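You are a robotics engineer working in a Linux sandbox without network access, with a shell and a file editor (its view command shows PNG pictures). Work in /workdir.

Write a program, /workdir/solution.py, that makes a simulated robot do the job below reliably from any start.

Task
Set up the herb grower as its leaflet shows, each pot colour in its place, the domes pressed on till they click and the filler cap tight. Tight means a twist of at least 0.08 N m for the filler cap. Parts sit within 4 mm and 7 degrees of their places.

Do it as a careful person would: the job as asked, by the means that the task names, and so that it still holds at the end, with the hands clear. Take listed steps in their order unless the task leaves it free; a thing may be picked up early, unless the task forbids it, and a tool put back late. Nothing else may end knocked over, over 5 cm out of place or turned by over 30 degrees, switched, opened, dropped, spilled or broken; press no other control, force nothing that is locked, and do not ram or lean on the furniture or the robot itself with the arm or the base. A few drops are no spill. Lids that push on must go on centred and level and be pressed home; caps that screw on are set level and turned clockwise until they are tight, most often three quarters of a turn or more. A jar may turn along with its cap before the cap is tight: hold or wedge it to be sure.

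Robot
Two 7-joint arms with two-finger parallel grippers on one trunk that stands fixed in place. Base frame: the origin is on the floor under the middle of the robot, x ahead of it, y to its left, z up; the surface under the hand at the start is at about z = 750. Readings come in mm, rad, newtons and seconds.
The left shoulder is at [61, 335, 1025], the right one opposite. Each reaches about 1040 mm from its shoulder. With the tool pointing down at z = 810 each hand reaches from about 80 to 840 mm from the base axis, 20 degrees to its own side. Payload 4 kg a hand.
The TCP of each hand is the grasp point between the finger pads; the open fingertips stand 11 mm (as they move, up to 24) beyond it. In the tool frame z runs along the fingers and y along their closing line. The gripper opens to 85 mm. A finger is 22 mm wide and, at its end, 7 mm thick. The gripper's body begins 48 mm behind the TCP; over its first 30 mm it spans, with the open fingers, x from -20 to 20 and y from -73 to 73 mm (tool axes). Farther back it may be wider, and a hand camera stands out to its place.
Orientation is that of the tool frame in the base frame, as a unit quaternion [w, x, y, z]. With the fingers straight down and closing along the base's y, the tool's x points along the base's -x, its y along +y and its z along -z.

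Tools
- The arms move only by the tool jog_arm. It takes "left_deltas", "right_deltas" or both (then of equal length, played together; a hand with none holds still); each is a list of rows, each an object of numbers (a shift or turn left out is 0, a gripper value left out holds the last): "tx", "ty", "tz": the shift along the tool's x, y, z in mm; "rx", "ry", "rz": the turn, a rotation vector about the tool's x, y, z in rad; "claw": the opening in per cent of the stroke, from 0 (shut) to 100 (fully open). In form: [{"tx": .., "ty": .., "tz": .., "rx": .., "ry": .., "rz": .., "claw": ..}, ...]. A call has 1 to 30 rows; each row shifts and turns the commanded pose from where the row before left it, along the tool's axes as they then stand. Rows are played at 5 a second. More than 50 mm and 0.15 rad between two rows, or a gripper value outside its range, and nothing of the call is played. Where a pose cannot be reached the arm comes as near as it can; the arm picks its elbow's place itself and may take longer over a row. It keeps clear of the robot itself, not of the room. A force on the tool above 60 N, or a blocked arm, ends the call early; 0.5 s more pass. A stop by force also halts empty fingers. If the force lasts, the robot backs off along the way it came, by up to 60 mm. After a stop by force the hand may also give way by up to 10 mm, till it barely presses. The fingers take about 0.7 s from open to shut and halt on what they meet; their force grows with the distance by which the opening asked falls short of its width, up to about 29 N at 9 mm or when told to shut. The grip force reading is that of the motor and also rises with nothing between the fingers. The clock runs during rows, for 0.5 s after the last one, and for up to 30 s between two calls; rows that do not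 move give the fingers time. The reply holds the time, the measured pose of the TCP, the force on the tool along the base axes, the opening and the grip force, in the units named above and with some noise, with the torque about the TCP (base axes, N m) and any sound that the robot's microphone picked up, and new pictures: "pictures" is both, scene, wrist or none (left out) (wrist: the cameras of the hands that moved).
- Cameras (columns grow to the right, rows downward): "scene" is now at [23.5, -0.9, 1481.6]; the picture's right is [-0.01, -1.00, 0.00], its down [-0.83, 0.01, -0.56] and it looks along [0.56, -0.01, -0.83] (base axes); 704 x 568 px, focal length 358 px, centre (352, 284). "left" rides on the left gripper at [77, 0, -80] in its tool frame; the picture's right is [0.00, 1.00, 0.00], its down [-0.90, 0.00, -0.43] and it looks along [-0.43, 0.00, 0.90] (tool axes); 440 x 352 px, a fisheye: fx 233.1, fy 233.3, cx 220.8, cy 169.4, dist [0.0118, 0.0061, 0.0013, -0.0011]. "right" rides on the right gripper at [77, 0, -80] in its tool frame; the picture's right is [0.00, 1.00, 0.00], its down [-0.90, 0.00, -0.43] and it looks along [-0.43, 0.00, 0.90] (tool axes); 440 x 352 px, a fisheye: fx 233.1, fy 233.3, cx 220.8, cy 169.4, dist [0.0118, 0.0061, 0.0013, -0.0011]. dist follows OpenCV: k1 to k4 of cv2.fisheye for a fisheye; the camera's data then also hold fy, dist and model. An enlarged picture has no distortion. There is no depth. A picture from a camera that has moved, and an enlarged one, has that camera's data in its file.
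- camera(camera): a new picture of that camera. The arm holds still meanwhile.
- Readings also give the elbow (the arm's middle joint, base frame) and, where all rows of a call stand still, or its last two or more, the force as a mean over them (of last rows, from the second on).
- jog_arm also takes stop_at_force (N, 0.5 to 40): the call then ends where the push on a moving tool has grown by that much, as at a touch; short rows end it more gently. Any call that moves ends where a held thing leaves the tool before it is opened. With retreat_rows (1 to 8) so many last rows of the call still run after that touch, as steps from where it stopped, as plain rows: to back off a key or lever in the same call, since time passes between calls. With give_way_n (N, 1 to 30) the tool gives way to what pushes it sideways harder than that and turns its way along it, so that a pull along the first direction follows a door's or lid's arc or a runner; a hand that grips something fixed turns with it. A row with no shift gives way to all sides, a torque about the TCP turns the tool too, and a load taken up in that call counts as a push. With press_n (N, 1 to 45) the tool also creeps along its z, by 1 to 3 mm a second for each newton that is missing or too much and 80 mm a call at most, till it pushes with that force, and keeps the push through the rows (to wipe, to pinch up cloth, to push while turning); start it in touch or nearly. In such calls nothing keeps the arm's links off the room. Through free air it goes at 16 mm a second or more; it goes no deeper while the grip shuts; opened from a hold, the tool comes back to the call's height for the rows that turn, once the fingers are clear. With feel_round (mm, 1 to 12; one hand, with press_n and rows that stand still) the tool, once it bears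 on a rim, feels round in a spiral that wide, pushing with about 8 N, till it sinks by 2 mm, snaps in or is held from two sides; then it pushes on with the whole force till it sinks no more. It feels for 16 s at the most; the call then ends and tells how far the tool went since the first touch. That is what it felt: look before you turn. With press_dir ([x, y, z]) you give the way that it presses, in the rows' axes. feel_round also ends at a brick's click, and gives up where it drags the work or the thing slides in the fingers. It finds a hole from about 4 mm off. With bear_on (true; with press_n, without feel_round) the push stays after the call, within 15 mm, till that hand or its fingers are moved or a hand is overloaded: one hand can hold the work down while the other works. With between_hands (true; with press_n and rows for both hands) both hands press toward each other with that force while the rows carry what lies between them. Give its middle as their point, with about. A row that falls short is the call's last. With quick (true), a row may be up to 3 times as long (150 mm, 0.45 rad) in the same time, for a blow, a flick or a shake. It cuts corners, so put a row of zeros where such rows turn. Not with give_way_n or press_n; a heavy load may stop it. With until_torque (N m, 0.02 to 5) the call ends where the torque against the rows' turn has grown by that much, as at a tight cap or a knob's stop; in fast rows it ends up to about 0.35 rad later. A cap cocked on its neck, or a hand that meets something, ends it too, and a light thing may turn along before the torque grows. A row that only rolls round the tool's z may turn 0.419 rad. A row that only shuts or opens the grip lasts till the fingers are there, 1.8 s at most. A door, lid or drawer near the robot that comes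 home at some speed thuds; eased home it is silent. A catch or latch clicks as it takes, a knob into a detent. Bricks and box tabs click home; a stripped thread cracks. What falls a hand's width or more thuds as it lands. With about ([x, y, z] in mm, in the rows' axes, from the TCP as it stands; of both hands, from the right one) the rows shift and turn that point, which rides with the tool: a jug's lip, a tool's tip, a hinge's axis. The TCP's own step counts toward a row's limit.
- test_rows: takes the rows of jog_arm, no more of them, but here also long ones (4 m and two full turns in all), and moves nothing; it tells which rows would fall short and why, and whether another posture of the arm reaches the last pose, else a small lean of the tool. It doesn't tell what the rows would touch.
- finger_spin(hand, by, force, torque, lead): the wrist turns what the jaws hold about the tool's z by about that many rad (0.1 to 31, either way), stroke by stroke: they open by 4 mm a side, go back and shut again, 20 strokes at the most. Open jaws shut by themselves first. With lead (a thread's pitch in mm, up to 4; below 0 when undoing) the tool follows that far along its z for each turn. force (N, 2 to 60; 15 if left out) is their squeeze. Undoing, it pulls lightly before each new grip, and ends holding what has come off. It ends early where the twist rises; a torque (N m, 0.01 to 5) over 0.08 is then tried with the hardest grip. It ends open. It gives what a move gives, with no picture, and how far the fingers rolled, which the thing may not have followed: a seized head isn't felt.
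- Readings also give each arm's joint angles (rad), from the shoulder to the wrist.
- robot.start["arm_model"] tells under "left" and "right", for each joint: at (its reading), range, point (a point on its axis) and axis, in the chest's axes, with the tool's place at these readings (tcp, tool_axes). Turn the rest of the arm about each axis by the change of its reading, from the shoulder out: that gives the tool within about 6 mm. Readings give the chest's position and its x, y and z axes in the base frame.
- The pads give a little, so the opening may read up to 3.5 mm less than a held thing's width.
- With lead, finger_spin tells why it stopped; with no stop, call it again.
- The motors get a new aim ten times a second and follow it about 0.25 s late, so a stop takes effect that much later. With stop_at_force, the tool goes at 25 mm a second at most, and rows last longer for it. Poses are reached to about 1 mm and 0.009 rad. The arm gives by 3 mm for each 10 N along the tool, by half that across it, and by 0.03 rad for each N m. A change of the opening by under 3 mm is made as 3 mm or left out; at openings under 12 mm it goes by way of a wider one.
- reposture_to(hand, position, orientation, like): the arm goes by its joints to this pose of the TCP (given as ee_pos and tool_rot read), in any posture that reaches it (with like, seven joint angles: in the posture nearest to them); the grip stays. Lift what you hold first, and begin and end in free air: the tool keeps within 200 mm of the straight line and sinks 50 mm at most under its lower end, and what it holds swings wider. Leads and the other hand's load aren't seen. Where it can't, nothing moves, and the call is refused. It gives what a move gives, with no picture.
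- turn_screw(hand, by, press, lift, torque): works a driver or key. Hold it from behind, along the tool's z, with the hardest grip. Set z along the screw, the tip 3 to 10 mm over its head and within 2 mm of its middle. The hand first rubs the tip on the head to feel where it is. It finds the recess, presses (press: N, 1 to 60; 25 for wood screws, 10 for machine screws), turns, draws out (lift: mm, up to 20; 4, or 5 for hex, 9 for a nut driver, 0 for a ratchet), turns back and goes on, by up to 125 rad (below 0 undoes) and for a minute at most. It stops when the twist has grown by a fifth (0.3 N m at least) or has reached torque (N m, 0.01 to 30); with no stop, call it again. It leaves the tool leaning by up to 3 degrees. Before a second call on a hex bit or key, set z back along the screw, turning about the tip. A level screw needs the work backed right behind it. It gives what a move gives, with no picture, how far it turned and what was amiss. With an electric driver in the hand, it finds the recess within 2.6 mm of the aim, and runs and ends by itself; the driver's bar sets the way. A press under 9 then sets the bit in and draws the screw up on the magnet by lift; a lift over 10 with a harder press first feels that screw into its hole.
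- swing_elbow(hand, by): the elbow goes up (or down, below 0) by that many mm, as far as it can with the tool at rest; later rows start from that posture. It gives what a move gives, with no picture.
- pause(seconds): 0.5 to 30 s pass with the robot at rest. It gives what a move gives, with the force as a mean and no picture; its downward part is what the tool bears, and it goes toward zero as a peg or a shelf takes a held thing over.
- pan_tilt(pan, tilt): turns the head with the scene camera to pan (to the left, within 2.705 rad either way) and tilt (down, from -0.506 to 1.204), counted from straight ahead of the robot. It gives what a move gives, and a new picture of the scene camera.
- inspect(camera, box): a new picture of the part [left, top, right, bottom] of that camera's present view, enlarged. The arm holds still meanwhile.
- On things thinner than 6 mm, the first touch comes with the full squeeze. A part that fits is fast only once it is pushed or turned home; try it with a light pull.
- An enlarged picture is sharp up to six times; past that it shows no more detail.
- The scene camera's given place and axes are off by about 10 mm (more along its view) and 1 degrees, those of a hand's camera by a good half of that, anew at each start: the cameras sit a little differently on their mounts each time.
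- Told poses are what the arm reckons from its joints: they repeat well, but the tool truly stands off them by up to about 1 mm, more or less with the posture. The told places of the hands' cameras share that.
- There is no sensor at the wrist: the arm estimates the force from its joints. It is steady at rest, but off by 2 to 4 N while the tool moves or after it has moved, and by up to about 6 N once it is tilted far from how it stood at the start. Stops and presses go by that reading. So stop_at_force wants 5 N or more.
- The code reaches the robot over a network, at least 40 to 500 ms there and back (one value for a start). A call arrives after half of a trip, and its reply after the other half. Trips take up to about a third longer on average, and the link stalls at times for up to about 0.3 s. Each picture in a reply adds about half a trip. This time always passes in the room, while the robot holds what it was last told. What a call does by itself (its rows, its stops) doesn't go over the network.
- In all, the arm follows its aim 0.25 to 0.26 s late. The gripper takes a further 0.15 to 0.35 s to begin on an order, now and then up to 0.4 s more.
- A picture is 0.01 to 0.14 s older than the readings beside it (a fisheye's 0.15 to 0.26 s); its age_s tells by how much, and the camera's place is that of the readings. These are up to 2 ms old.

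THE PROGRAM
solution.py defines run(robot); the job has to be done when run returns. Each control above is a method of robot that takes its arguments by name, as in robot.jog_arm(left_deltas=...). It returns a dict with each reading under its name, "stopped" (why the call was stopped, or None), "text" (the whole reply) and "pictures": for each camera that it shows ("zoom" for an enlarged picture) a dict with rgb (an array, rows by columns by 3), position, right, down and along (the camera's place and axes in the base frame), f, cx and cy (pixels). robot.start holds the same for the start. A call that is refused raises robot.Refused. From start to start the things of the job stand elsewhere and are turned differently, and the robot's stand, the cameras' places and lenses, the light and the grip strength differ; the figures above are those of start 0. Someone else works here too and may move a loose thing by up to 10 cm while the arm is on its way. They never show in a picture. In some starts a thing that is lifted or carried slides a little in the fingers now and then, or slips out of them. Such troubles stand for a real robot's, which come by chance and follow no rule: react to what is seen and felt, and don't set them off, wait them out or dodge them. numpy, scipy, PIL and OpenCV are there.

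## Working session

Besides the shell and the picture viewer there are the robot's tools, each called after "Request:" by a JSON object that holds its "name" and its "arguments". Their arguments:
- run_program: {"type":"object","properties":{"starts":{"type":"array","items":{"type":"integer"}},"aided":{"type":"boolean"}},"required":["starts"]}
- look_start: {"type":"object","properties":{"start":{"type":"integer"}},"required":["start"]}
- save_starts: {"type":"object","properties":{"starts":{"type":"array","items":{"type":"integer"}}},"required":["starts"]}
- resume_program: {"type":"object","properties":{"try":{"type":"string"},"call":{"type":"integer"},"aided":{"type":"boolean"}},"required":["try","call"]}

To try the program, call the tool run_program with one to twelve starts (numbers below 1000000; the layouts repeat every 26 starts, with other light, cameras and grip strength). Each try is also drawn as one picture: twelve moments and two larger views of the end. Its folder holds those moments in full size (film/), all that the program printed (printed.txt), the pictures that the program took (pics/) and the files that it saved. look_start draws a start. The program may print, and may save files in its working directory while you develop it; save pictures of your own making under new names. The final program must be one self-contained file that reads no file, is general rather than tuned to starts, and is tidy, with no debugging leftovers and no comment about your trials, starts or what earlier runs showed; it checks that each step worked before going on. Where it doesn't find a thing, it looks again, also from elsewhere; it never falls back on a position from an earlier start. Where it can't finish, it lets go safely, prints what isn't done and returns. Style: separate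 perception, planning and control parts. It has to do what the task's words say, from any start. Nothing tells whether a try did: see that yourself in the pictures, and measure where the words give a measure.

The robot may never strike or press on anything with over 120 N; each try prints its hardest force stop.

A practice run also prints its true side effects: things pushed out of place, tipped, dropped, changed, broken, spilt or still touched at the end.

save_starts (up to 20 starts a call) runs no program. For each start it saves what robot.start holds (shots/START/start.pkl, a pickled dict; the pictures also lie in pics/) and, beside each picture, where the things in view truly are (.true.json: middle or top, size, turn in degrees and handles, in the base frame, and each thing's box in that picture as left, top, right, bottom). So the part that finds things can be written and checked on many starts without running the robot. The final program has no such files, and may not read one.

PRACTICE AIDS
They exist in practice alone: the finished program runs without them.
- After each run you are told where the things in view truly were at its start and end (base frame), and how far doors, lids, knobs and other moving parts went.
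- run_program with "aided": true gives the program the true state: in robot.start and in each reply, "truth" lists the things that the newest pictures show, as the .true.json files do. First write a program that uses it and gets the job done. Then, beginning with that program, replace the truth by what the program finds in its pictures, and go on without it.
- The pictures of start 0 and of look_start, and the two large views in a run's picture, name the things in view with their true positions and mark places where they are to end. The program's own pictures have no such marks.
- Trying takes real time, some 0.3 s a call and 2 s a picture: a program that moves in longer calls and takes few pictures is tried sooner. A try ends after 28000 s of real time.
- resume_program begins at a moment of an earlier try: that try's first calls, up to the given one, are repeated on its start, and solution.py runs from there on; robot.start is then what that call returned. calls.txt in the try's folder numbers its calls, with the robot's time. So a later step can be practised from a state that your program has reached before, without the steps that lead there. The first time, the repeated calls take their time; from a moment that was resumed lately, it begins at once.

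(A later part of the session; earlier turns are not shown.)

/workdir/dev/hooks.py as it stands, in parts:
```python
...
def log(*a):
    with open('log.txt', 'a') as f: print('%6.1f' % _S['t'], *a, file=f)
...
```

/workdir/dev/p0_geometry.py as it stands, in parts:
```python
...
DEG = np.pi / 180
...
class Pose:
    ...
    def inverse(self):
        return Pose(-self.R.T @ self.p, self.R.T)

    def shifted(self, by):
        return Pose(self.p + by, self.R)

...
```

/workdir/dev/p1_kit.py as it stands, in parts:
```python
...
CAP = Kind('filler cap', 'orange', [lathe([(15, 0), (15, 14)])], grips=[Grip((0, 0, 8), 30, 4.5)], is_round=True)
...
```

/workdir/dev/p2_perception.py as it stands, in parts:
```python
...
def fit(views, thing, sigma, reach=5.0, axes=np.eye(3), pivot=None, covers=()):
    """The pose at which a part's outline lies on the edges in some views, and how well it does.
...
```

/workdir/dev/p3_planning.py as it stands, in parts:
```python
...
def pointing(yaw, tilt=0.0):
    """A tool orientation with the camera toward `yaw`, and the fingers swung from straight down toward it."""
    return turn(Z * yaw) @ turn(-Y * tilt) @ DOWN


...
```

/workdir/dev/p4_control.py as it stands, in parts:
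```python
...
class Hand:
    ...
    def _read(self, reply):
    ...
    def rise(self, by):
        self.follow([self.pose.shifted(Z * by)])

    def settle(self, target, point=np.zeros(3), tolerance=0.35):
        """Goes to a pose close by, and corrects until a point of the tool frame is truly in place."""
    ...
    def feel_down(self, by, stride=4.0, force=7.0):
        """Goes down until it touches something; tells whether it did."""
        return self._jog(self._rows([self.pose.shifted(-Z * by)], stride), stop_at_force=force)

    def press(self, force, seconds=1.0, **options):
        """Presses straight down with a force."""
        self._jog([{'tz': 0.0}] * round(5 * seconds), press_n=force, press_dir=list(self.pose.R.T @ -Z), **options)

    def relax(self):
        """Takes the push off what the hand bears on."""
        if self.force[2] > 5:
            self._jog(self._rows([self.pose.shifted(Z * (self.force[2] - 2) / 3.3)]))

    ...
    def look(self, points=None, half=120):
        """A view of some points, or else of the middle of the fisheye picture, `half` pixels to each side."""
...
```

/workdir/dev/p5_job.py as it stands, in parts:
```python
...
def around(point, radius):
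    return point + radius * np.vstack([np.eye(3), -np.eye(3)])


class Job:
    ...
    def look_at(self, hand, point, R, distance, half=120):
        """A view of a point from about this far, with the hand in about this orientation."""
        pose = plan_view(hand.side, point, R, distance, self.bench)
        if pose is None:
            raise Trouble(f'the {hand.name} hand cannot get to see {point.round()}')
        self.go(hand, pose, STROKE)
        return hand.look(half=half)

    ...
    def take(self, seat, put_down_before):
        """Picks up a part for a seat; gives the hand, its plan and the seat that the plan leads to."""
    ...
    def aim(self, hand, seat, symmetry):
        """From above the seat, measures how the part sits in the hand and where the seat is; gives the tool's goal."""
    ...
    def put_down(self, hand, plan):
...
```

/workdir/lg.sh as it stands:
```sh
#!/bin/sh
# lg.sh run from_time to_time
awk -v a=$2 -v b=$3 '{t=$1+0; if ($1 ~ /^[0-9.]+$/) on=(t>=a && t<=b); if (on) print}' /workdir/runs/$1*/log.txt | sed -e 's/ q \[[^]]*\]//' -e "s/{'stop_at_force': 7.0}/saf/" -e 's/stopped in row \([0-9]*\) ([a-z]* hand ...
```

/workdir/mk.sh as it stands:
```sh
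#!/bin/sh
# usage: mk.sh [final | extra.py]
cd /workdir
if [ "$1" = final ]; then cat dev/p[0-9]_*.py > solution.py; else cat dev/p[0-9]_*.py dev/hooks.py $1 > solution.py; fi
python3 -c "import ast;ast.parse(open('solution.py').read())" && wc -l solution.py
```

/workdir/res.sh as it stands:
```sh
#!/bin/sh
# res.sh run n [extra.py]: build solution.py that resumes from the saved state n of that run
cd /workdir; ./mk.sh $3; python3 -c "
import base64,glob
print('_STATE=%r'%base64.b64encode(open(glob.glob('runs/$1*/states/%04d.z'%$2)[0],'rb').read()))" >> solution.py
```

```bash
cd /workdir; cat dev/p4*.py dev/p5*.py
```

```text
# ======================================================================================
# Control
# ======================================================================================

class Trouble(Exception):
    """Something did not go as planned."""


class Hand:
    """One arm with its gripper and camera. Each move starts from the pose that was last read."""

    def __init__(self, robot, name):
        self.robot, self.name = robot, name
        self.side = 1 if name == 'left' else -1
        self.lens = robot.start['pictures'][name]
        self.camera = Camera(name, self.lens['rgb'])
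        self.kind = None                        # the kind of the part that it holds,
        self.hold = Pose()                      # that part's pose in the tool frame,
        self.grip = None                        # where it has hold of it,
        self.axes = np.eye(3)                   # and which ways were level and up as it took it
        self.sounds = set()
        self.parked = False
        self._read(robot.start)

    def _read(self, reply):
        w, x, y, z = reply[self.name + '_tool_rot']
        self.pose = Pose(reply[self.name + '_ee_pos'], Rotation.from_quat([x, y, z, w]).as_matrix())
        self.gap = reply[self.name + '_finger_gap']
        self.force = np.array(reply[self.name + '_ft_force'])
        self.joints = np.array(reply[self.name + '_joint angles'])
        self.sounds.add(reply.get('heard'))
        self.reply = reply
        return reply

    @property
    def load(self):
        return Thing(self.kind, self.pose @ self.hold)

    def points(self, gap):
        """Points on the hand, opened this far, and on what it holds, in the tool frame."""
        if self.kind:
            return np.vstack([hand_skin(self.grip.width, self.grip.width), self.hold(self.kind.skin)])
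        gap = min(STROKE, 10 * np.ceil(gap / 10))
        return hand_skin(gap, gap)

    def _rows(self, poses, stride=None, swing=0.13):
        """The rows that lead through some poses, in steps of at most `stride` mm and `swing` rad if so asked."""
        if stride:
            poses = self._paced(poses, stride, swing)
        steps = [a.inverse() @ b for a, b in zip([self.pose] + poses, poses)]
        return [dict(zip(('tx', 'ty', 'tz', 'rx', 'ry', 'rz'), map(float, np.r_[step.p, turn_vector(step.R)])))
                for step in steps]

    def _paced(self, poses, stride, swing):
        poses = [self.pose] + poses
        twists = [np.r_[b.p - a.p, turn_vector(b.R @ a.R.T)] for a, b in zip(poses, poses[1:])]
        times = np.cumsum([0] + [max(length(t[:3]) / stride, length(t[3:]) / swing, 1e-6) for t in twists])
        paced = []
        for time in np.linspace(0, times[-1], int(np.ceil(times[-1])) + 1)[1:]:
            leg = min(np.searchsorted(times, time), len(twists)) - 1
            share = (time - times[leg]) / (times[leg + 1] - times[leg])
            paced.append(poses[leg].moved(twists[leg] * share, poses[leg].p))
        return paced

    def _jog(self, rows, **options):
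        """Plays rows; tells whether they were stopped early, and raises Trouble if the load is lost."""
        self.parked = False
        for first in range(0, len(rows), 30):
            reply = self._read(self.robot.jog_arm(**{self.name + '_deltas': rows[first:first + 30]}, **options))
            if self.kind and (self.gap < self.grip.width - 6 or self.gap < 2):
                name, self.kind = self.kind.name, None
                raise Trouble(f'the {name} left the fingers')
            if reply['stopped']:
                return True
        return False

    def reaches(self, poses):
        picked = [poses[i] for i in np.unique(np.linspace(0, len(poses) - 1, 30).round().astype(int))]
        return 'fall short' not in self.robot.test_rows(**{self.name + '_deltas': self._rows(picked)})['text']

    def follow(self, poses, gap=None):
        """Goes through some poses in free air and comes to rest, with the fingers at `gap` if it is given."""
        rows = self._rows(poses, 30 if self.kind else 45) + [{'tz': 0.0}] * 2
        if gap is not None:
            rows[0]['claw'] = 100 * gap / STROKE
        if self._jog(rows):
            raise Trouble(f'the {self.name} arm was stopped: {self.reply["stopped"]}')

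    def rise(self, by):
        self.follow([self.pose.shifted(Z * by)])

    def settle(self, target, point=np.zeros(3), tolerance=0.35):
        """Goes to a pose close by, and corrects until a point of the tool frame is truly in place."""
        self.follow([target])
        for _ in range(3):
            miss = target(point) - self.pose(point)
            if length(miss[:2]) < tolerance and abs(miss[2]) < 1.5:
                break
            self._jog(self._rows([self.pose.shifted(miss + Z * 2.5), self.pose.shifted(miss)]) + [{'tz': 0.0}])

    def feel_down(self, by, stride=4.0, force=7.0):
        """Goes down until it touches something; tells whether it did."""
        return self._jog(self._rows([self.pose.shifted(-Z * by)], stride), stop_at_force=force)

    def press(self, force, seconds=1.0, **options):
        """Presses straight down with a force."""
        self._jog([{'tz': 0.0}] * round(5 * seconds), press_n=force, press_dir=list(self.pose.R.T @ -Z), **options)

    def relax(self):
        """Takes the push off what the hand bears on."""
        if self.force[2] > 5:
            self._jog(self._rows([self.pose.shifted(Z * (self.force[2] - 2) / 3.3)]))

    def set_gap(self, gap):
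        self._jog([{'claw': 100 * min(gap, STROKE) / STROKE}])

    def grasp(self, thing, grip):
        self.set_gap(0)
        if not grip.width - 5.5 < self.gap < grip.width + 3:
            raise Trouble(f'the fingers shut to {self.gap:.0f} mm on the {thing.kind.name}')
        self.kind, self.grip, self.hold = thing.kind, grip, self.pose.inverse() @ thing.pose
        self.hold.p[1] -= self.hold(grip.point)[1]
        up = unit(self.pose.R[2] * (1, 0, 1))
        self.axes = np.c_[np.cross(Y, up), Y, up]

    def release(self):
        self.kind = None
        self.set_gap(self.grip.width + RELEASE)

    def screw(self, by, torque):
        return self._read(self.robot.finger_spin(hand=self.name, by=by, force=25, torque=torque, lead=3))

    def reposture(self, pose):
        """Goes to a pose high in free air by the joints, ending with the elbow up and the wrist unwound."""
        x, y, z, w = Rotation.from_matrix(pose.R).as_quat()
        self._read(self.robot.reposture_to(hand=self.name, position=pose.p.tolist(), orientation=[w, x, y, z],
                                           like=posture(self.side, pose)[0].tolist()))

    def _pixel(self, points):
        """Where some points are in the fisheye picture."""
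        local = (self.pose @ CAMERA).inverse()(points)
        angle = np.arctan2(np.linalg.norm(local[:, :2], axis=1), local[:, 2])
        return unit(local[:, :2]) * angle[:, None] * self.lens['f'] + (self.lens['cx'], self.lens['cy'])

    def look(self, points=None, half=120):
        """A view of some points, or else of the middle of the fisheye picture, `half` pixels to each side."""
        middle = np.array([self.lens['cx'], self.lens['cy']])
        if points is not None:
            pixels = np.clip(self._pixel(points), middle - (185, 168), middle + (185, 168))
            middle, half = (pixels.min(0) + pixels.max(0)) / 2, np.ptp(pixels, axis=0) / 2
        corners = np.r_[np.maximum(middle - half, 0), np.minimum(middle + half, self.lens['rgb'].shape[1::-1])]
        picture = self.robot.inspect(camera=self.name, box=corners.tolist())['pictures']['zoom']
        return View(picture, self.camera, [self.pose(solid) for solid in finger_solids(self.gap)])


# ======================================================================================
# The job
# ======================================================================================

def around(point, radius):
    return point + radius * np.vstack([np.eye(3), -np.eye(3)])


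class Job:
    def __init__(self, robot):
        self.hands = {hand.side: hand for hand in (Hand(robot, 'left'), Hand(robot, 'right'))}
        self.bench = None
        self.seats = leaflet()

    # ---- Getting about ---------------------------------------------------------------------

    @staticmethod
    def home(hand):
        return Pose((420, 520 * hand.side, 1080), pointing(0, 10 * DEG))

    def route(self, hand, goal, gap):
        points = hand.points(max(hand.gap, gap or 0))
        if self.bench is None:
            return [goal]
        return plan_route(hand.side, hand.pose, goal, points, Relief(self.bench))

    def go(self, hand, goal, gap=None):
        """Takes a hand to a pose over whatever is in the way, with the other hand parked."""
        other = self.hands[-hand.side]
        if not other.parked:
            self.park(other)
        self._travel(hand, goal, gap)

    def _travel(self, hand, goal, gap):
        route = self.route(hand, goal, gap)
        if not hand.reaches(route):
            self.unwind(hand, goal)
            route = self.route(hand, goal, gap)
            if not hand.reaches(route):
                raise Trouble(f'the {hand.name} arm does not reach {goal.p.round()}')
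        hand.follow(route, gap)

    def unwind(self, hand, toward):
        """Gives an arm a fresh posture, high over the near part of the table, for going on toward a pose."""
        route = self.route(hand, Pose((min(hand.pose.p[0], 540), hand.pose.p[1], 1060), hand.pose.R), None)
        while len(route) > 1 and not hand.reaches(route):
            route = route[:len(route) // 2]
        hand.follow(route)
        goal = Pose((480, np.clip(toward.p[1], *sorted((50 * hand.side, 520 * hand.side))), 1080), toward.R)
        hand.reposture(goal if strain(hand.side, goal) < 2 else self.home(hand))

    def park(self, hand):
        self._travel(hand, self.home(hand), None)
        if abs(hand.joints - posture(hand.side, hand.pose)[0]).max() > 1.2:
            hand.reposture(self.home(hand))
        hand.parked = True

    # ---- Looking ---------------------------------------------------------------------------

    def sweep(self, hand, shift=0):
        """Views from above of one hand's half of the table."""
        views = []
        for x, y in ((430, 440), (720, 440), (720, 150), (430, 150)):
            self.go(hand, Pose((x, (y + shift) * hand.side, 1150), pointing(0, 25 * DEG)), STROKE)
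            views.append(hand.look(half=125))
        return views

    def survey(self):
        """Finds the tank, learns on it how the hand cameras sit, and maps the table."""
        for hand in self.hands.values():
            hand.reposture(self.home(hand))
            hand.parked = True
        overhead, close, tank = [], [], None
        for hand in self.hands.values():
            overhead += self.sweep(hand)
            tanks = filter(None, (find_tank(view, view.eye().p, 260) for view in overhead))
            tank = tank or max(tanks, key=lambda thing: thing.score, default=None)
            if tank is None:
                raise Trouble('the tank is not in sight')
            self.bench = Bench(tank)
            for yaw, tilt, distance in ((-75, 5, 230), (-10, 40, 210), (60, 10, 230)):
                R = pointing(yaw * hand.side * DEG, tilt * DEG)
                self.go(hand, viewpoint(R, tank.pose((0, 0, TANK_RIM)), distance))
                close.append(hand.look(half=150))
        calibrate(overhead + close, tank)
        self.bench.notice(overhead)
        self.bench.carve(overhead)
        self.seats[0].part = tank

    def look_at(self, hand, point, R, distance, half=120):
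        """A view of a point from about this far, with the hand in about this orientation."""
        pose = plan_view(hand.side, point, R, distance, self.bench)
        if pose is None:
            raise Trouble(f'the {hand.name} hand cannot get to see {point.round()}')
        self.go(hand, pose, STROKE)
        return hand.look(half=half)

    def search(self, kind):
        """Looks over the whole table again, from new places, until a part of this kind shows."""
        for shift in (60, -70):
            for hand in self.hands.values():
                self.bench.notice(self.sweep(hand, shift))
                if self.bench.parts(kind):
                    return
        raise Trouble(f'no {kind.name} is in sight')

    # ---- Taking a part ---------------------------------------------------------------------

    def take(self, seat, put_down_before):
        """Picks up a part for a seat; gives the hand, its plan and the seat that the plan leads to."""
        thing, hand = None, None
        for _ in range(8):
            if thing is None:
                if not self.bench.parts(seat.kind):
                    self.search(seat.kind)
                parts = sorted(self.bench.parts(seat.kind), key=lambda part: length(part.middle - seat.pose.p))
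                for thing in parts:
                    plan = plan_part(thing, seat, self.bench, put_down_before)
                    if plan:
                        break
                else:
                    raise Trouble(f'no grasp on a {seat.kind.name} is free')
            hand = self.hands[plan.side]
            expected = thing.middle
            view = self.look_at(hand, expected, plan.pick.R, 150 + thing.kind.size * 0.8)
            self.bench.notice([view])
            seen = [part for part in self.bench.loose if part.kind is seat.kind
                    and length(part.middle - expected) < 20 and share_shown(view, part, self.bench.built) > 0.7]
            if not seen:
                self.bench.notice([self.look_at(hand, expected, plan.pick.R, 330)])
                thing = None
                continue
            thing = seen[0]
            plan = plan_part(thing, seat, self.bench, put_down_before, (hand.side,))
            if plan is None:
                thing = None
                continue
            self.grasp(hand, thing, plan)
            return hand, plan
        raise Trouble(f'no {seat.kind.name} could be made out from close by')

    def grasp(self, hand, thing, plan):
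        tips = plan.pick(hand_skin(plan.gap, plan.grip.width))[:, 2].min()
        above = thing.top + 10 - tips
        self.go(hand, plan.pick.shifted(Z * (above + 25)), plan.gap)
        hand.settle(plan.pick.shifted(Z * above), tolerance=0.8)
        if hand.feel_down(hand.pose.p[2] - plan.pick.p[2]):
            if hand.pose.p[2] > plan.pick.p[2] + 3:
                raise Trouble(f'the fingers touched something on the way down to the {thing.kind.name}')
            hand.relax()
        hand.grasp(thing, plan.grip)
        self.bench.loose.remove(thing)

    # ---- Mounting it -----------------------------------------------------------------------

    def aim(self, hand, seat, symmetry):
        """From above the seat, measures how the part sits in the hand and where the seat is; gives the tool's goal."""
        seated = Thing(seat.kind, seat.pose @ symmetry)
        self.go(hand, hover_pose(seated.pose @ hand.hold.inverse(), seated, seat))
        load = hand.load
        points = np.vstack([load.pose(load.kind.skin), around(seat.pose.p + Z * seat.entry, 32)])
        view = hand.look(points)
        pose, quality = fit_held(view, load, hand.grip, hand.pose.R @ hand.axes, hand.gap)
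        if quality > 0.5:
            hand.hold = hand.pose.inverse() @ pose
        carrier, quality = fit([view], seat.carrier, (1, 1, 0, 0, 0, 0), 2.5,
                               covers=[hand.load] + self.bench.things(but=seat.carrier))
        goal = (carrier if quality > 0.5 else seat.carrier.pose) @ seat.offset
        return goal @ symmetry @ hand.hold.inverse()

    def insert(self, hand, seat, plan):
        for _ in range(3):
            goal = self.aim(hand, seat, plan.symmetry)
            tip = (goal.inverse() @ seat.pose).p
            hand.settle(goal.shifted(Z * (seat.entry + 5)), tip, 0.4 if seat.push or seat.kind is FLOAT else 0.8)
            end = goal.p[2] + plan.drop
            hand.sounds.clear()
            touched = hand.feel_down(min(9, hand.pose.p[2] - end), 2.0)
            if not touched:
                touched = hand.feel_down(hand.pose.p[2] - end + (0 if plan.drop else 4))
            if touched and hand.pose.p[2] > end + 3:
                hand.press(max(seat.push, 10), feel_round=4)
            elif seat.push:
                hand.press(seat.push)
            if 'snap' in hand.sounds or hand.pose.p[2] < end + 3:
                hand.relax()
                return
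        raise Trouble(f'the {seat.kind.name} does not go in')

    def put_down(self, hand, plan):
        goal = plan.seat.pose @ plan.symmetry @ hand.hold.inverse()
        self.go(hand, goal.shifted(Z * 12))
        hand.feel_down(18, 2.0)
        hand.relax()
        thing = hand.load
        hand.release()
        self.bench.loose.append(thing)
        hand.rise(40)

    def mount(self, seat):
        """Brings a part to its seat; gives the mounted part."""
        put_down_before = False
        for _ in range(3):
            try:
                hand, plan = self.take(seat, put_down_before)
                if plan.seat is not seat:
                    self.put_down(hand, plan)
                    put_down_before = True
                    continue
                self.insert(hand, seat, plan)
                hand.release()
                thing = seat.part = Thing(seat.kind, seat.pose)
                if seat.kind is CAP:
                    hand.screw(12, 0.15)
                self.bench.built.append(thing)
                hand.rise(45)
                view = self.look_at(hand, thing.middle, hand.pose.R, 130 + thing.kind.size * 0.8, 100)
                pose, quality = fit([view], thing, (2, 2, 2, 0.02, 0.02, 0.02), 4.0, covers=self.bench.things(but=thing))
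                if quality > 0.5 and thing.kind in (DECK, *POTS.values()):
                    thing.pose = fit_resting([view], thing, 2.0, self.bench.things(but=thing))[0]
                print(f'The {seat.kind.name} is in place.')
                return thing
            except Trouble as trouble:
                print(f'Trouble: {trouble}.')
                for hand in self.hands.values():
                    if hand.kind:
                        raise
        raise Trouble(f'the {seat.kind.name} could not be mounted')

    def build(self):
        if not self.bench:
            self.survey()
        for seat in self.seats:
            if not seat.part:
                self.mount(seat)
        for hand in self.hands.values():
            self.park(hand)


def run(robot):
    Job(robot).build()
```

```bash
cd /workdir; cat dev/hooks.py dev/load.py dev/sub.py; cat ovm.py t6.py t9.py; ls runs; df -h . | tail -1
```

```text
# ---------------- development hooks ----------------
import time as _time, os as _os, pickle as _pickle, traceback as _tb
np.set_printoptions(suppress=True, precision=2, linewidth=220)
_S = dict(t=0.0, n=0, truth=None, job=None)
def log(*a):
    with open('log.txt', 'a') as f: print('%6.1f' % _S['t'], *a, file=f)
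_print = print
def print(*a, **k):
    if 'file' in k: return _print(*a, **k)
    log('>>', *a)
    if not str(a[0]).endswith('in place.'): _print('%.0f' % _S['t'], *a)
def _ps(p): return '%s r%s' % (p.p.round(1), np.degrees(turn_vector(p.R)).round(1))
def _tool(p):
    c = turn_onto(p.R[:, 2], -Z) @ p.R[:, 0]
    return '%s yaw %.0f tilt %.0f' % (p.p.round(1), np.degrees(bearing(c)), np.degrees(np.arcsin(p.R[2, 0])))
class _Robot:
    def __init__(s, r): s._r = r; s.start = r.start; s.Refused = r.Refused
    def __getattr__(s, name):
        f = getattr(s._r, name)
        def call(**kw):
            r = f(**kw); _S['n'] += 1
            _S['t'] = r.get('time_s', _S['t'])
            if r.get('truth'): _S['truth'] = r['truth']
            h = kw.get('hand') or ('left' if 'left_deltas' in kw else 'right')
            if name == 'test_rows':
                if 'fall short' in r['text']: log('  #%d test_rows' % _S['n'], r['text'][:300])
            elif name != 'inspect':
                opt = {k: (np.round(v, 2).tolist() if not isinstance(v, str) else v) for k, v in kw.items() if 'deltas' not in k and k not in ('hand', 'press_dir', 'like', 'orientation')}
                rows = kw.get(h + '_deltas', [])
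                w, x, y, z = r[h + '_tool_rot']; P = Pose(r[h + '_ee_pos'], Rotation.from_quat([x, y, z, w]).as_matrix())
                known = ('stopped', 'text', 'pictures', 'time_s', 'truth', 'chest position', 'chest axes', 'head pan, tilt')
                extra = {k: v for k, v in r.items() if k not in known and not k.startswith(('left_', 'right_', 'left joints', 'right joints', 'stopped'))}
                log('  #%d' % _S['n'], name[:4], h[0], len(rows), opt or '', _tool(P), 'F', r[h + '_ft_force'], 'g', r[h + '_finger_gap'], 'q', np.round(r[h + '_joint angles'], 1), extra or '', r['stopped'] or '')
                if 'feel_round' in kw or name == 'finger_spin':
                    with open('texts.txt', 'a') as g: _print('#%d' % _S['n'], r['text'], file=g)
            return r
        return call
def draw(view, things, covers=(), k=1):
    im = cv2.resize(np.clip(view.rgb[..., ::-1], 0, 255).astype(np.uint8), None, fx=k, fy=k)
    for t, col in things:
        if share_shown(view, t) == 0: continue
        P, N = outline(view, t.kind, t.pose); P = t.pose(P); P = P[view.shows(P, [c for c in covers if c is not t])]
        for u, v in (view.project(P) + .5) * k - .5: cv2.circle(im, (int(round(u)), int(round(v))), 0, col, -1)
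        u, v = view.project(t.middle) * k
        if abs(u) < 5000 and abs(v) < 5000 and t.score != 1: cv2.putText(im, '%s%.2f' % (t.kind.name[:3], t.score), (int(u) + 10, int(v)), 0, .4, (255, 0, 0), 1)
    return im
_look = Hand.look
def _hlook(s, *a, **k):
    v = _look(s, *a, **k); v.n = _S['n']; v.truth = _S['truth']; v.drawn = []
    _os.makedirs('views', exist_ok=True)
    with open('views/%04d.pkl' % v.n, 'wb') as f:
        J = _S['job']; B = J.bench
        ser = lambda T: [(t.kind.name, t.pose.p, t.pose.R, t.score) for t in T]
        _pickle.dump(dict(jpg=cv2.imencode('.png', v.raw)[1], told=(v.told.p, v.told.R), f=v.f, centre=v.centre, name=s.name, wood=s.camera.wood, mount=s.camera.mount, fingers=v.fingers,
                          tool=(s.pose.p, s.pose.R), truth=v.truth, built=ser(B.built) if B else [], loose=ser(B.loose) if B else [], load=ser([s.load]) if s.kind else []), f)
    return v
Hand.look = _hlook
_vinit = View.__init__
def _vi(s, picture, *a): _vinit(s, picture, *a); s.raw = picture['rgb']
View.__init__ = _vi
def _true(view, thing, pose):
    T = [t for t in (getattr(view, 'truth', None) or []) if thing.kind.name.split()[-1] in t['name'] and 'centre' in t]
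    if not T: return ''
    m = pose(thing.kind.middle); t = min(T, key=lambda t: length(m - t['centre']))
    return 'true-err %s tilt %s yaw %s' % ((m - t['centre']).round(1), t['tilt'], t['yaw']) if length(m - t['centre']) < 30 else ''
_fit = fit; _quiet = [0]
def fit(views, thing, *a, **k):
    pose, q = _fit(views, thing, *a, **k)
    if not _quiet[0]:
        v = views[-1]
        log('    fit', v.n, thing.kind.name, 'q %.2f' % q, 'moved', (pose(thing.kind.middle) - thing.middle).round(1), np.degrees(turn_vector(pose.R @ thing.pose.R.T)).round(1), _true(v, thing, pose))
        v.drawn += [(Thing(thing.kind, pose), (255, 0, 255) if not v.drawn else (0, 255, 255))]
        _os.makedirs('ov', exist_ok=True); cv2.imwrite('ov/%04d.jpg' % v.n, draw(v, v.drawn, [c for c in k.get('covers', ()) if c.kind is not v.drawn[0][0].kind or len(v.drawn) == 1]))
    return pose, q
def _hush(f):
    def g(*a, **k):
        _quiet[0] += 1
        try: return f(*a, **k)
        finally: _quiet[0] -= 1
    return g
_cal = _hush(calibrate)
def calibrate(views, tank):
    r = _cal(views, tank); log('calibrated on', len(r), 'tank', _ps(tank.pose), {v.camera.name: (v.camera.mount * [1, 1, 1, 1e3, 1e3, 1e3]).round(1) for v in r}); return r
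_notice = _hush(Bench.notice)
def _n(s, views, *a, **k):
    t0 = _time.process_time(); r = _notice(s, views, *a, **k)
    _os.makedirs('ov', exist_ok=True)
    for v in views: cv2.imwrite('ov/%04d.jpg' % v.n, draw(v, [(t, (255, 0, 255)) for t in s.loose], s.built))
    T = [t for t in s.loose if len(views) > 1 or share_shown(views[0], t, s.built) > .7]
    log('    notice', [v.n for v in views], '%.1fs' % (_time.process_time() - t0), ('\n       ' if len(views) > 1 else '; ').join('%s %s %s%.2f' % (t.kind.name, t.middle.round(1), '' if t.upright else 'tilt %.0f ' % np.degrees(angle_between(t.pose.R[:, 2], Z)), t.score) for t in T))
    return r
Bench.notice = _n
_carve = Bench.carve
def _c(s, views):
    _carve(s, views); a = np.clip((s.clutter - TABLE) * .77, 0, 255).astype(np.uint8); b = np.clip((paint(s.things()) - TABLE > 0) * 80 + (paint(s.things()) - TABLE) * 2, 0, 255).astype(np.uint8)
    cv2.imwrite('map.png', np.dstack([np.where(a > 0, 120, 0).astype(np.uint8), b, a])[::-1, ::-1])
Bench.carve = _c
_plan = plan_part
def plan_part(thing, seat, *a, **k):
    t0 = _time.process_time(); p = _plan(thing, seat, *a, **k)
    log('  plan', thing.kind.name, thing.middle.round(1), '%.1fs' % (_time.process_time() - t0), 'NONE' if p is None else 'cost %.1f side %d pick %s gap %.0f drop %.1f -> %s %s' % (p.cost, p.side, _tool(p.pick), p.gap, p.drop, 'seat' if p.seat is seat else 'STOP', _tool(p.seat.pose @ p.symmetry @ thing.pose.inverse() @ p.pick)))
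    return p
_jinit = Job.__init__
_KN = {k.name: k for k in KINDS + [TANK]}
def _ji(s, robot):
    _S['job'] = s; _jinit(s, robot)
    if globals().get('_STATE'):
        import base64, zlib
        d = _pickle.loads(zlib.decompress(base64.b64decode(_STATE)))
        T = lambda L: [Thing(_KN[n], Pose(p, R), q) for n, p, R, q in L]
        built = T(d['built']); s.bench = Bench(built[0]); s.bench.built = built; s.bench.loose = T(d['loose']); s.bench.clutter = d['clutter']
        for seat, t in zip(s.seats, built): seat.part = t
        for h in s.hands.values(): h.camera.mount, h.camera.wood, h.parked = d['cams'][h.name]
        _S['n'] = d['n']
_mount = Job.mount
def _m(s, seat):
    ser = lambda T: [(t.kind.name, t.pose.p, t.pose.R, t.score) for t in T]
    _os.makedirs('states', exist_ok=True); import zlib
    with open('states/%04d.z' % _S['n'], 'wb') as f:
        f.write(zlib.compress(_pickle.dumps(dict(n=_S['n'], built=ser(s.bench.built), loose=ser(s.bench.loose), clutter=s.bench.clutter, cams={h.name: (h.camera.mount, h.camera.wood, h.parked) for h in s.hands.values()}))))
    log('== state', _S['n'], 'before', seat.kind.name, s.seats.index(seat))
    return _mount(s, seat)
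Job.mount = _m
Job.__init__ = _ji
_run = run
def run(robot):
    try: (globals().get('experiment') or _run)(_Robot(robot))
    except Exception:
        log(_tb.format_exc()); _print(_tb.format_exc()[-90:])
import glob,json,cv2,numpy as np,time,pickle,sys
sys.path.insert(0,'/workdir')
from mont import mont
for f in sorted(glob.glob('/workdir/dev/p[0-9]_*.py')): exec(compile(open(f).read(),f,'exec'))
np.set_printoptions(suppress=True,precision=2,linewidth=220)
_h=open('/workdir/dev/hooks.py').read(); exec(_h[_h.index('def draw('):_h.index('_look = Hand')])
KN={k.name:k for k in KINDS+[TANK]}
class Cam: pass
_cams={}
def lv(run,n,mount=None):
    run=glob.glob(f'/workdir/runs/{run}*')[0] if '/' not in run else run
    d=pickle.load(open(f'{run}/views/{n:04d}.pkl','rb'))
    if (run,d['name']) not in _cams:
        c=Cam(); c.name=d['name']; c.wood=d['wood']; c.mount=np.zeros(6)
        for f in sorted(glob.glob(f'{run}/views/*.pkl'))[::-1]:
            e=pickle.load(open(f,'rb'))
            if e['name']==c.name: c.mount=e['mount']; c.wood=e['wood']; break
        _cams[run,d['name']]=c
    p,R=d['told']; raw=cv2.imdecode(d['jpg'],1)
    v=View(dict(rgb=raw,position=p,right=R[:,0],down=R[:,1],along=R[:,2],f=d['f'],cx=d['centre'][0]+.5,cy=d['centre'][1]+.5),_cams[run,d['name']],d['fingers'])
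    T=lambda L:[Thing(KN[n],Pose(p,R),s) for n,p,R,s in L]
    v.n=n; v.raw=raw; v.tool=Pose(*d['tool']); v.truth=d['truth']; v.built=T(d['built']); v.loose=T(d['loose']); v.load=(T(d['load']) or [None])[0]
    return v
def nums(run):
    run=glob.glob(f'/workdir/runs/{run}*')[0] if '/' not in run else run
    return [int(f[-8:-4]) for f in sorted(glob.glob(f'{run}/views/*.pkl'))]
def survey(run):
    N=nums(run); V=[lv(run,n) for n in N[:15]]
    return [v for v in V if v.eye().p[2]>1200][:8],V[14].built[0]
def mapim(b):
    a=np.clip((b.clutter-TABLE)*.77,0,255).astype(np.uint8); g=paint(b.things())-TABLE; g=np.clip((g>0)*80+g*2,0,255).astype(np.uint8)
    return np.dstack([np.where(a>0,120,0).astype(np.uint8),g,a])[::-1,::-1]
M=(255,0,255)
def sub(f,*pairs):
    f='/workdir/dev/'+f
    s=open(f).read()
    for a,b in zip(pairs[::2],pairs[1::2]):
        assert s.count(a)==1,(f,a,s.count(a))
        s=s.replace(a,b)
    open(f,'w').write(s)
def between(f,a,b,new):
    f='/workdir/dev/'+f
    s=open(f).read()
    assert s.count(a)==1,(f,a,s.count(a))
    i=s.index(a); j=s.index(b,i+1) if b else len(s)
    open(f,'w').write(s[:i]+new+s[j:])
import sys,glob,cv2,numpy as np
# ovm.py run n n n ... : montage of overlays
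run=glob.glob('/workdir/runs/'+sys.argv[1]+'*')[0]
ims=[]
for n in sys.argv[2:]:
    im=cv2.imread(f'{run}/ov/{int(n):04d}.jpg')
    c=np.zeros((480,480,3),np.uint8); k=480/max(im.shape[:2]); im=cv2.resize(im,None,fx=k,fy=k,interpolation=cv2.INTER_CUBIC)[:480,:480]; c[:im.shape[0],:im.shape[1]]=im
    cv2.putText(c,n,(4,16),0,.6,(0,0,255),2); ims.append(c)
w=3 if len(ims)!=4 else 2
while len(ims)%w: ims.append(np.zeros_like(ims[0]))
cv2.imwrite('/workdir/tmp/a.png',np.vstack([np.hstack(ims[i:i+w]) for i in range(0,len(ims),w)]))
import sys; sys.path.insert(0,'dev')
exec(open('dev/load.py').read())
def tpose(v,thing,name,off):
    T=[t for t in v.truth if name in t['name']]; t=min(T,key=lambda t:length(thing.middle-t['centre'])); print(t)
    return thing.pose.shifted(np.array(t['centre'])+off-thing.middle)
def rings(v,pose,R,k=1.7):
    im=cv2.resize(v.raw[...,::-1],None,fx=k,fy=k,interpolation=cv2.INTER_CUBIC)
    im=np.clip(255*(im/255.)**0.7,0,255).astype(np.uint8)
    for i,(r,z) in enumerate(R):
        col=[(0,0,255),(0,255,255),(255,0,0),(255,0,255),(0,160,0)][i%5]
        for u,w in (v.project(pose(lathe([(r,z)],sides=90)))+.5)*k-.5: cv2.circle(im,(int(round(u)),int(round(w))),1,col,-1)
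    c=np.zeros((750,750,3),np.uint8); im=im[:750,:750]; c[:im.shape[0],:im.shape[1]]=im; return c
if __name__=='__main__':
    ims=[]
    for run,n in (('010_start0',279),('010_start0',310)):
        v=lv(run,n); p=tpose(v,v.load,'dome',(-.9,-.7,0))
        ims.append(rings(v,p,[(19,0),(19,8),(19,32),(19,37)]))
    for run,n in (('010_start0',78),('010_start0',158)):
        v=lv(run,n); p=tpose(v,v.load,'pot',(-.9,-.7,0))
        ims.append(rings(v,p,[(13,0),(22,40),(22,51),(19,51)]))
    cv2.imwrite('tmp/a.png',np.vstack([np.hstack(ims[:2]),np.hstack(ims[2:])]))
import sys; sys.path.insert(0,'dev')
exec(open('dev/load.py').read())
for run in sys.argv[1:]:
    V=[lv(run,n) for n in nums(run)[:14]]
    for v in V: v.camera.mount=np.zeros(6)
    t0=time.process_time()
    T=[find_tank(v,v.eye().p,260,np.arange(-20,21,2)*DEG) for v in V[:4]]
    print(run,[t and (round(t.score,2),t.pose.p.round()) for t in T],time.process_time()-t0)
    tank=max(filter(None,T),key=lambda t:t.score)
    r=calibrate(V,tank)
    print(len(r),tank.pose.p,{v.camera.name:(v.camera.mount*[1,1,1,1e3,1e3,1e3]).round(1) for v in r},time.process_time()-t0)
    print([ '%.2f'%(np.median(abs(Edges(v,TANK,tank.pose,(),3).misses(tank.pose)))/v.scale(tank.middle)) for v in r])
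002_start1
004_start0
005_start0
006_start1
006_start2
006_start3
006_start4
006_start5
006_start9
007_start0
008_start0
009_start0
009_start2
010_start0
010_start2
011_start0
011_start2
011_start3
011_start4
/dev/vda        252G  1.9G   80G   3% /
```

View /workdir/start0/pics/000_scene.png

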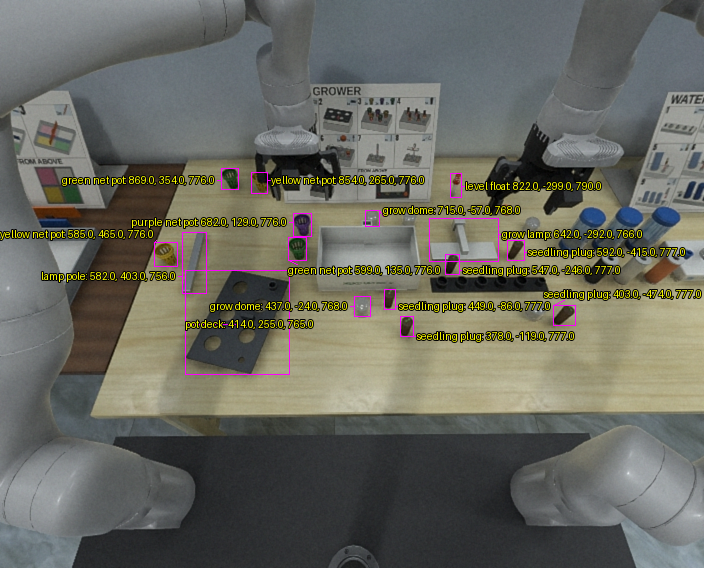

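```bash
cd /workdir; grep -n "== state" runs/011_start2/log.txt | tr '\n' ';' | cut -c1-1500; echo; ./lg.sh 011_start2 560 760 220 | head -70; ls runs/011_start2 runs/011_start2/film
```

```text
42:  65.1 == state 46 before pot deck 1;65: 118.9 == state 68 before green pot 2;87: 145.0 == state 88 before purple pot 3;108: 170.1 == state 107 before yellow pot 4;131: 201.1 == state 129 before yellow pot 5;154: 232.2 == state 151 before green pot 6;175: 259.3 == state 170 before plug 7;196: 288.8 == state 191 before plug 8;216: 314.9 == state 210 before plug 9;239: 343.3 == state 232 before plug 10;259: 369.5 == state 251 before plug 11;279: 396.7 == state 270 before dome 12;301: 426.6 == state 291 before dome 13;326: 455.0 == state 315 before dome 14;351: 487.5 == state 339 before dome 15;373: 521.4 == state 360 before dome 16;397: 558.8 == state 383 before filler cap 17;431: 664.3 == state 417 before level float 18;

 564.5 #385 r 14 [ 786.8 -478.6 828.1] yaw -15 tilt 20 F [2.7, 0.3, -1.1] g 84.8 
 564.5 notice [386] 0.1s filler cap [ 813.9 -485.5 757. ] 0.96
 564.5 plan filler cap [ 813.9 -485.5 757. ] 1.9s cost 1.6 side -1 pick [ 809.4 -484.3 779.3] yaw -15 tilt 20 gap 56 drop 0.0 -> STOP [ 695.4 -490. 779.3] yaw -0 tilt 20
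 568.3 #388 r 3 [ 809.6 -484.2 826.2] yaw -15 tilt 20 F [1.1, 0.1, -1.0] g 56.0 
 569.5 #389 r 3 [ 809.5 -484.1 798.8] yaw -15 tilt 20 F [1.4, -2.3, 0.3] g 56.0 
 571.1 #390 r 5 saf [ 809.5 -484.8 779.3] yaw -15 tilt 20 F [-0.4, -0.6, -1.1] g 56.0 
 572.9 #391 r 1 [ 809.4 -484.7 779.4] yaw -15 tilt 20 F [-0.5, -0.8, -0.7] g 30.1 
 575.1 #393 r 7 [ 695.5 -489.8 791. ] yaw 0 tilt 20 F [3.1, -0.7, -0.9] g 30.1 
 577.6 #394 r 9 saf [ 696.2 -489.9 779.5] yaw 0 tilt 20 F [0.6, -1.1, 0.4] g 30.1 TOUCH9 
 578.7 #395 r 1 [ 696.1 -489.9 779.4] yaw 0 tilt 20 F [0.8, -0.8, -0.4] g 40.6 
 579.9 #396 r 3 [ 695.7 -490. 819.6] yaw 0 tilt 20 F [1.5, -1.9, -1.5] g 40.6 
 579.9 plan filler cap [ 700.8 -490. 757.1] 1.1s cost 1.5 side -1 pick [ 700.8 -490. 777.1] yaw 0 tilt 0 gap 56 drop 0.0 -> seat [ 521.2 -185.9 854.7] yaw 45 tilt -0
 582.4 #398 r 4 [ 682.5 -489.5 831.7] yaw -0 tilt 12 F [2.7, -0.6, 0.1] g 84.8 
 582.4 notice [399] 0.2s filler cap [ 700.8 -490. 757.1] 0.85
 582.4 plan filler cap [ 700.8 -490. 757.1] 1.0s cost 1.5 side -1 pick [ 700.8 -490. 777.1] yaw 0 tilt 0 gap 56 drop 0.0 -> seat [ 521.2 -185.9 854.7] yaw 45 tilt -0
 585.2 #401 r 4 [ 700.6 -490.2 822.6] yaw 0 tilt -0 F [1.5, -2.0, 0.9] g 56.0 
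 586.4 #402 r 3 [ 701.4 -490.2 797.6] yaw 0 tilt 0 F [0.8, -1.6, -0.1] g 56.0 
 588.2 #403 r 6 saf [ 701.5 -490.2 777.5] yaw 0 tilt 0 F [2.4, -1.8, -0.5] g 56.0 
 589.5 #404 r 1 [ 701.4 -490.2 777.3] yaw 0 tilt 0 F [2.1, -2.1, -0.4] g 29.4 
 593.8 #406 r 18 [ 520.9 -186.1 887.7] yaw 44 tilt 0 F [0.8, -0.9, 0.2] g 29.4 
 593.8 fit 407 filler cap q 0.97 moved [-0.1 0.1 -0. ] [0. 0. 0.] 
 593.8 fit 407 pot deck q 0.10 moved [-0.4 0. 0. ] [-0. 0. -0.] true-err [-0.1 0.1 -0.3] tilt 0 yaw -90.0
 595.2 #408 r 3 [ 521.9 -185.4 867.8] yaw 45 tilt 0 F [0.1, -0.5, 0.1] g 29.4 
 596.9 #409 r 5 saf [ 522.3 -185.4 864.2] yaw 45 tilt 0 F [0.0, -2.0, 0.1] g 29.4 TOUCH5 
 608.1 #410 r 5 {'press_n': 10, 'feel_round': 4} [ 515.8 -191.1 857.4] yaw 44 tilt 0 F [7.0, -6.0, 7.4] g 29.4 {'went': [-6.6, -5.8, -1.2]} 
 608.8 #411 r 1 [ 514.1 -190.9 857.6] yaw 44 tilt 0 F [5.3, -5.5, 4.3] g 29.4 
 610.4 #412 r 1 [ 514.1 -190.9 857.6] yaw 44 tilt 0 F [1.4, -2.5, -0.6] g 41.6 
 661.2 #413 fing r 0 {'by': 12, 'force': 25, 'torque': 0.15, 'lead': 3} [ 513.1 -191. 852.5] yaw -103 tilt -1 F [3.4, -1.2, -1.4] g 44.5 {'fingers rolled': 12.008, 'strokes': 5} 
 662.4 #414 r 3 [ 513.3 -191.5 898.1] yaw -103 tilt -0 F [1.2, -1.7, -0.6] g 44.5 
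 664.3 #416 r 6 [ 520.9 -151. 897. ] yaw -90 tilt 25 F [2.2, -3.5, 0.3] g 85.1 
 664.3 fit 417 filler cap q 0.38 moved [-6.4 -4.2 1.4] [ 0.1 -0.1 -0. ] 
 664.3 >> The filler cap is in place.
 664.3 == state 417 before level float 18
 664.3 plan level float [ 581.2 -396.3 790. ] 0.9s cost 1.1 side -1 pick [ 581.2 -396.3 830.3] yaw 30 tilt 0 gap 41 drop 0.0 -> seat [521.5 6.2 854. ] yaw 75 tilt -0
 669.8 #419 r 19 [ 595.1 -388.6 903. ] yaw 30 tilt -0 F [-0.1, -0.6, 0.1] g 85.1 
 669.8 notice [420] 0.8s level float [ 580.9 -396.7 790. ] 0.88; rack [ 504.4 -386.6 762.5] 0.84
 669.8 plan level float [ 580.9 -396.7 790. ] 0.7s cost 1.1 side -1 pick [ 580.9 -396.7 830.3] yaw 15 tilt 0 gap 41 drop 0.0 -> seat [521.5 6.2 854. ] yaw 75 tilt -0
 673.0 #422 r 5 [ 581. -396.6 889.5] yaw 15 tilt 0 F [1.7, -1.2, -1.2] g 41.3 
 674.2 #423 r 3 [ 580.4 -396.4 864.7] yaw 15 tilt 0 F [1.5, -1.5, -0.2] g 41.3 
 676.6 #424 r 9 saf [ 580.2 -396.5 830.4] yaw 15 tilt 0 F [-0.4, 0.2, -1.4] g 41.3 
 678.3 #425 r 1 [ 580.2 -396.5 830.7] yaw 15 tilt 0 F [-0.4, 0.2, -1.3] g 14.7 
 683.4 #427 r 22 [522.4 5.1 930.1] yaw 75 tilt 0 F [0.4, -1.3, -0.2] g 14.7 
 683.4 fit 428 level float q 1.00 moved [0.2 0. 0. ] [ 0. -0. 0.] true-err [-0.4 -0.7 -0.6] tilt 0 yaw 15.0
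 683.4 fit 428 pot deck q 0.03 moved [-0.1 -0. 0. ] [0. 0. 0.] true-err [ 8.2 6.1 -0.3] tilt 0 yaw -90.0
 684.8 #429 r 3 [521.1 6.4 909.4] yaw 75 tilt 0 F [1.6, -2.3, -1.0] g 14.7 
 685.9 #430 r 3 [522.1 5.4 908.9] yaw 75 tilt 0 F [1.6, -0.5, -0.1] g 14.7 
 687.1 #431 r 3 [520.9 6.4 909.8] yaw 75 tilt 0 F [0.9, -1.5, 0.2] g 14.7 
 688.3 #432 r 3 [521.9 5.2 909.1] yaw 75 tilt 0 F [0.6, -1.5, 1.1] g 14.7 
 690.1 #433 r 5 saf [521.5 5.4 905.7] yaw 75 tilt 0 F [0.8, -1.2, 1.8] g 14.7 TOUCH5 
 707.3 #434 r 5 {'press_n': 10, 'feel_round': 4} [521.7 5.4 905.4] yaw 75 tilt 0 F [-0.4, -1.0, 7.2] g 14.7 {'went': [0.1, -0.1, -0.2]} 
 708.5 #436 r 3 [520.4 6.2 924.5] yaw 75 tilt -1 F [0.6, -1.1, -0.7] g 14.7 
 708.5 fit 437 level float q 1.00 moved [-0.3 -0.2 -0. ] [-0. 0. 0.] true-err [ 0.1 -0.7 -0.2] tilt 2 yaw 16.0
 708.5 fit 437 pot deck q 0.01 moved [-0.2 -0.1 0. ] [0. 0. 0.] true-err [ 8. 5.9 -0.3] tilt 0 yaw -90.0
 709.9 #438 r 3 [521.8 5.2 909.3] yaw 75 tilt 0 F [1.7, -0.3, -0.4] g 14.7 
 711.1 #439 r 3 [521.4 5.4 909.4] yaw 75 tilt 0 F [0.4, 0.1, -0.4] g 14.7 
 712.9 #440 r 5 saf [521.2 6.2 905.5] yaw 75 tilt 0 F [1.0, 0.0, -0.2] g 14.7 TOUCH5 
 730.1 #441 r 5 {'press_n': 10, 'feel_round': 4} [521.1 6.3 905.3] yaw 74 tilt 1 F [0.5, -0.8, 6.8] g 14.7 {'went': [-0.1, 0.0, -0.1]} 
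 731.3 #443 r 3 [520.9 5.5 924.4] yaw 75 tilt -0 F [0.6, -0.1, 0.1] g 14.7 
 731.3 fit 444 level float q 1.00 moved [-0. -0.2 -0. ] [-0. 0. -0.] true-err [-0.4 -0.4 -0.3] tilt 2 yaw 17.0
 731.3 fit 444 pot deck q 0.03 moved [-0.2 -0.1 0. ] [0. 0. 0.] true-err [ 8.1 6. -0.3] tilt 0 yaw -90.0
 732.7 #445 r 3 [521.4 5.7 908.2] yaw 75 tilt 0 F [1.4, -0.1, -0.2] g 14.7 
 733.9 #446 r 3 [521.8 5.6 910.1] yaw 75 tilt 0 F [0.6, -1.3, 0.0] g 14.7 
 735.4 #447 r 5 saf [521.7 6. 905.2] yaw 75 tilt 0 F [-0.2, -2.4, 6.3] g 14.7 
 736.6 #448 r 14 saf [521.8 6.3 905.3] yaw 75 tilt 0 F [0.8, -0.6, -0.6] g 14.7 TOUCH3 
 753.8 #449 r 5 {'press_n': 10, 'feel_round': 4} [522. 6.8 905. ] yaw 75 tilt 0 F [0.0, -0.6, 6.3] g 14.7 {'went': [0.1, 0.2, -0.2]} 
 753.8 >> Trouble: the level float does not go in.
 753.8 Traceback (most recent call last):
 File "solution.py", line 1759, in run
 try: (globals().get('experiment') or _run)(_Robot(robot))
 ~~~~~~~~~~~~~~~~~~~~~~~~~~~~~~~~~~~~~^^^^^^^^^^^^^^^
runs/011_start2:
calls.txt
film
film.png
log.txt
map.png
ov
pics
printed.txt
solution.py
states
texts.txt
views

runs/011_start2/film:
00_0s.png
01_28s.png
02_62s.png
03_111s.png
04_138s.png
05_175s.png
06_237s.png
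07_295s.png
08_368s.png
09_457s.png
10_597s.png
11_754s.png
```

```bash
cd /workdir; python3 ovm.py 011_start2 407 417 428 437; cat runs/011_start2/texts.txt | tail -8 | cut -c1-900
```

```text
right_finger_force: 31.0
right_joint angles: [0.485, 0.75, -0.274, 1.237, 0.201, 1.171, 0.538]
right_elbow: [315.9, -201.8, 1333.1]
right joints allow a turn about the tool's z of: [4.363, -2.967]
the right tool went since the first touch: [0.1, 0.2, -0.2]
chest position: [-0.2, -0.0, 1025.1]
chest axes: [[1.0, 0.0, 0.0001], [0.0, 1.0, 0.0], [-0.0001, 0.0, 1.0]]
head pan, tilt: [-0.119, 0.948]
```

View /workdir/tmp/a.png

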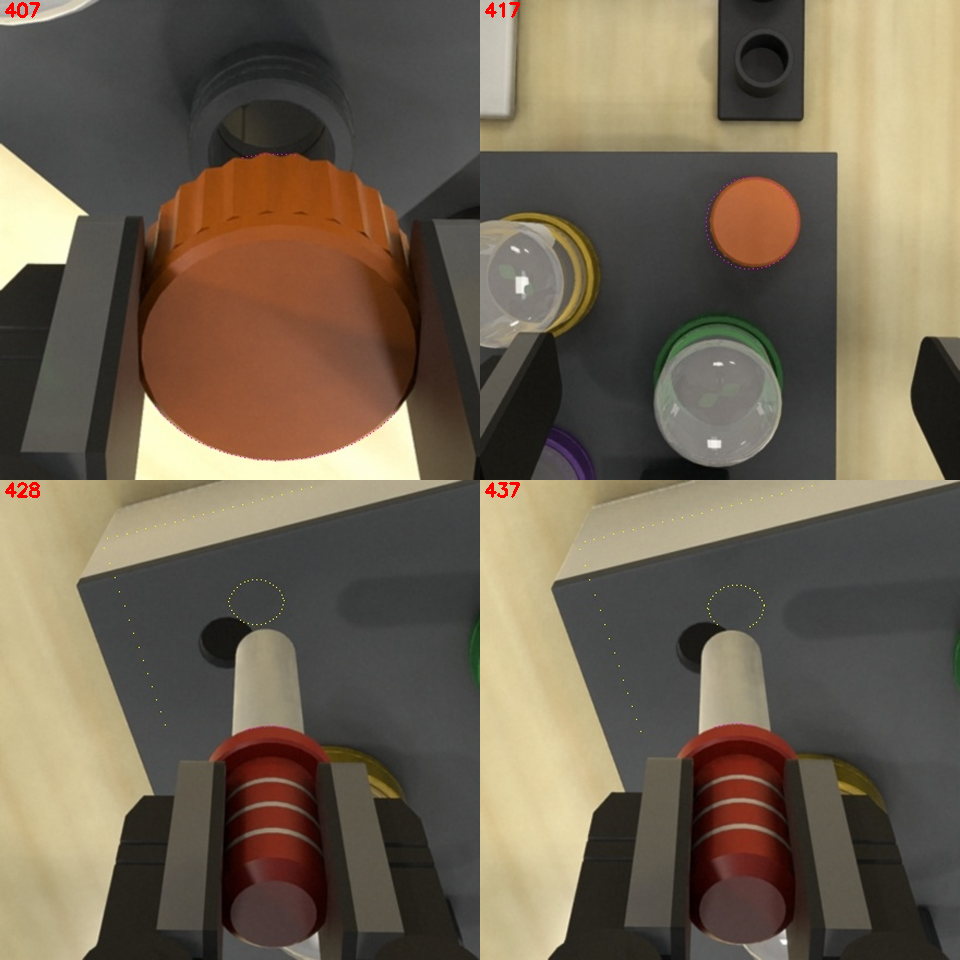

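```bash
cd /workdir; cat > dev/e5.py <<'EOF'

def experiment(robot):
    J = Job(robot)
    seat = [s for s in J.seats if s.kind is CAP][0]
    hand, plan = J.take(seat, False)
    if plan.seat is not seat:
        J.put_down(hand, plan); hand, plan = J.take(seat, True)
    goal = J.aim(hand, seat, plan.symmetry)
    hand.look(half=130)
    tip = (goal.inverse() @ seat.pose).p
    hand.settle(goal.shifted(Z * (seat.entry + 7)), tip, 0.4)
    log('goal', goal.p, 'bottom', hand.load.bottom)
    hand.feel_down(12, 1.0, 5)
    log('bottom', hand.load.bottom)
    hand.press(6); log('bottom', hand.load.bottom)
    hand.press(12); log('bottom', hand.load.bottom)
    hand.relax(); log('bottom', hand.load.bottom)
    load = hand.load
    hand.kind = None
    for i in range(5):
        r = hand._read(hand.robot.finger_spin(hand=hand.name, by=5, force=25, torque=0.15, lead=2))
        v = hand.look(around(load.middle, 32))
        load.pose, q = fit([v], load, (0.5, 0.5, 3, 0, 0, 0), 2.0)
        log('cap bottom', load.bottom, q, r['stopped'], r[hand.name + '_wrist_torque'])
        if r['fingers rolled'] < 4.8: break
    hand.rise(45)
    v = J.look_at(hand, load.middle, pointing(0, 55 * DEG), 130, 100)
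    fit([v], load, (2, 2, 3, 0, 0, 0), 2.0)
EOF
./res.sh 011_start2 383 dev/e5.py
```

```text
1793 solution.py
```

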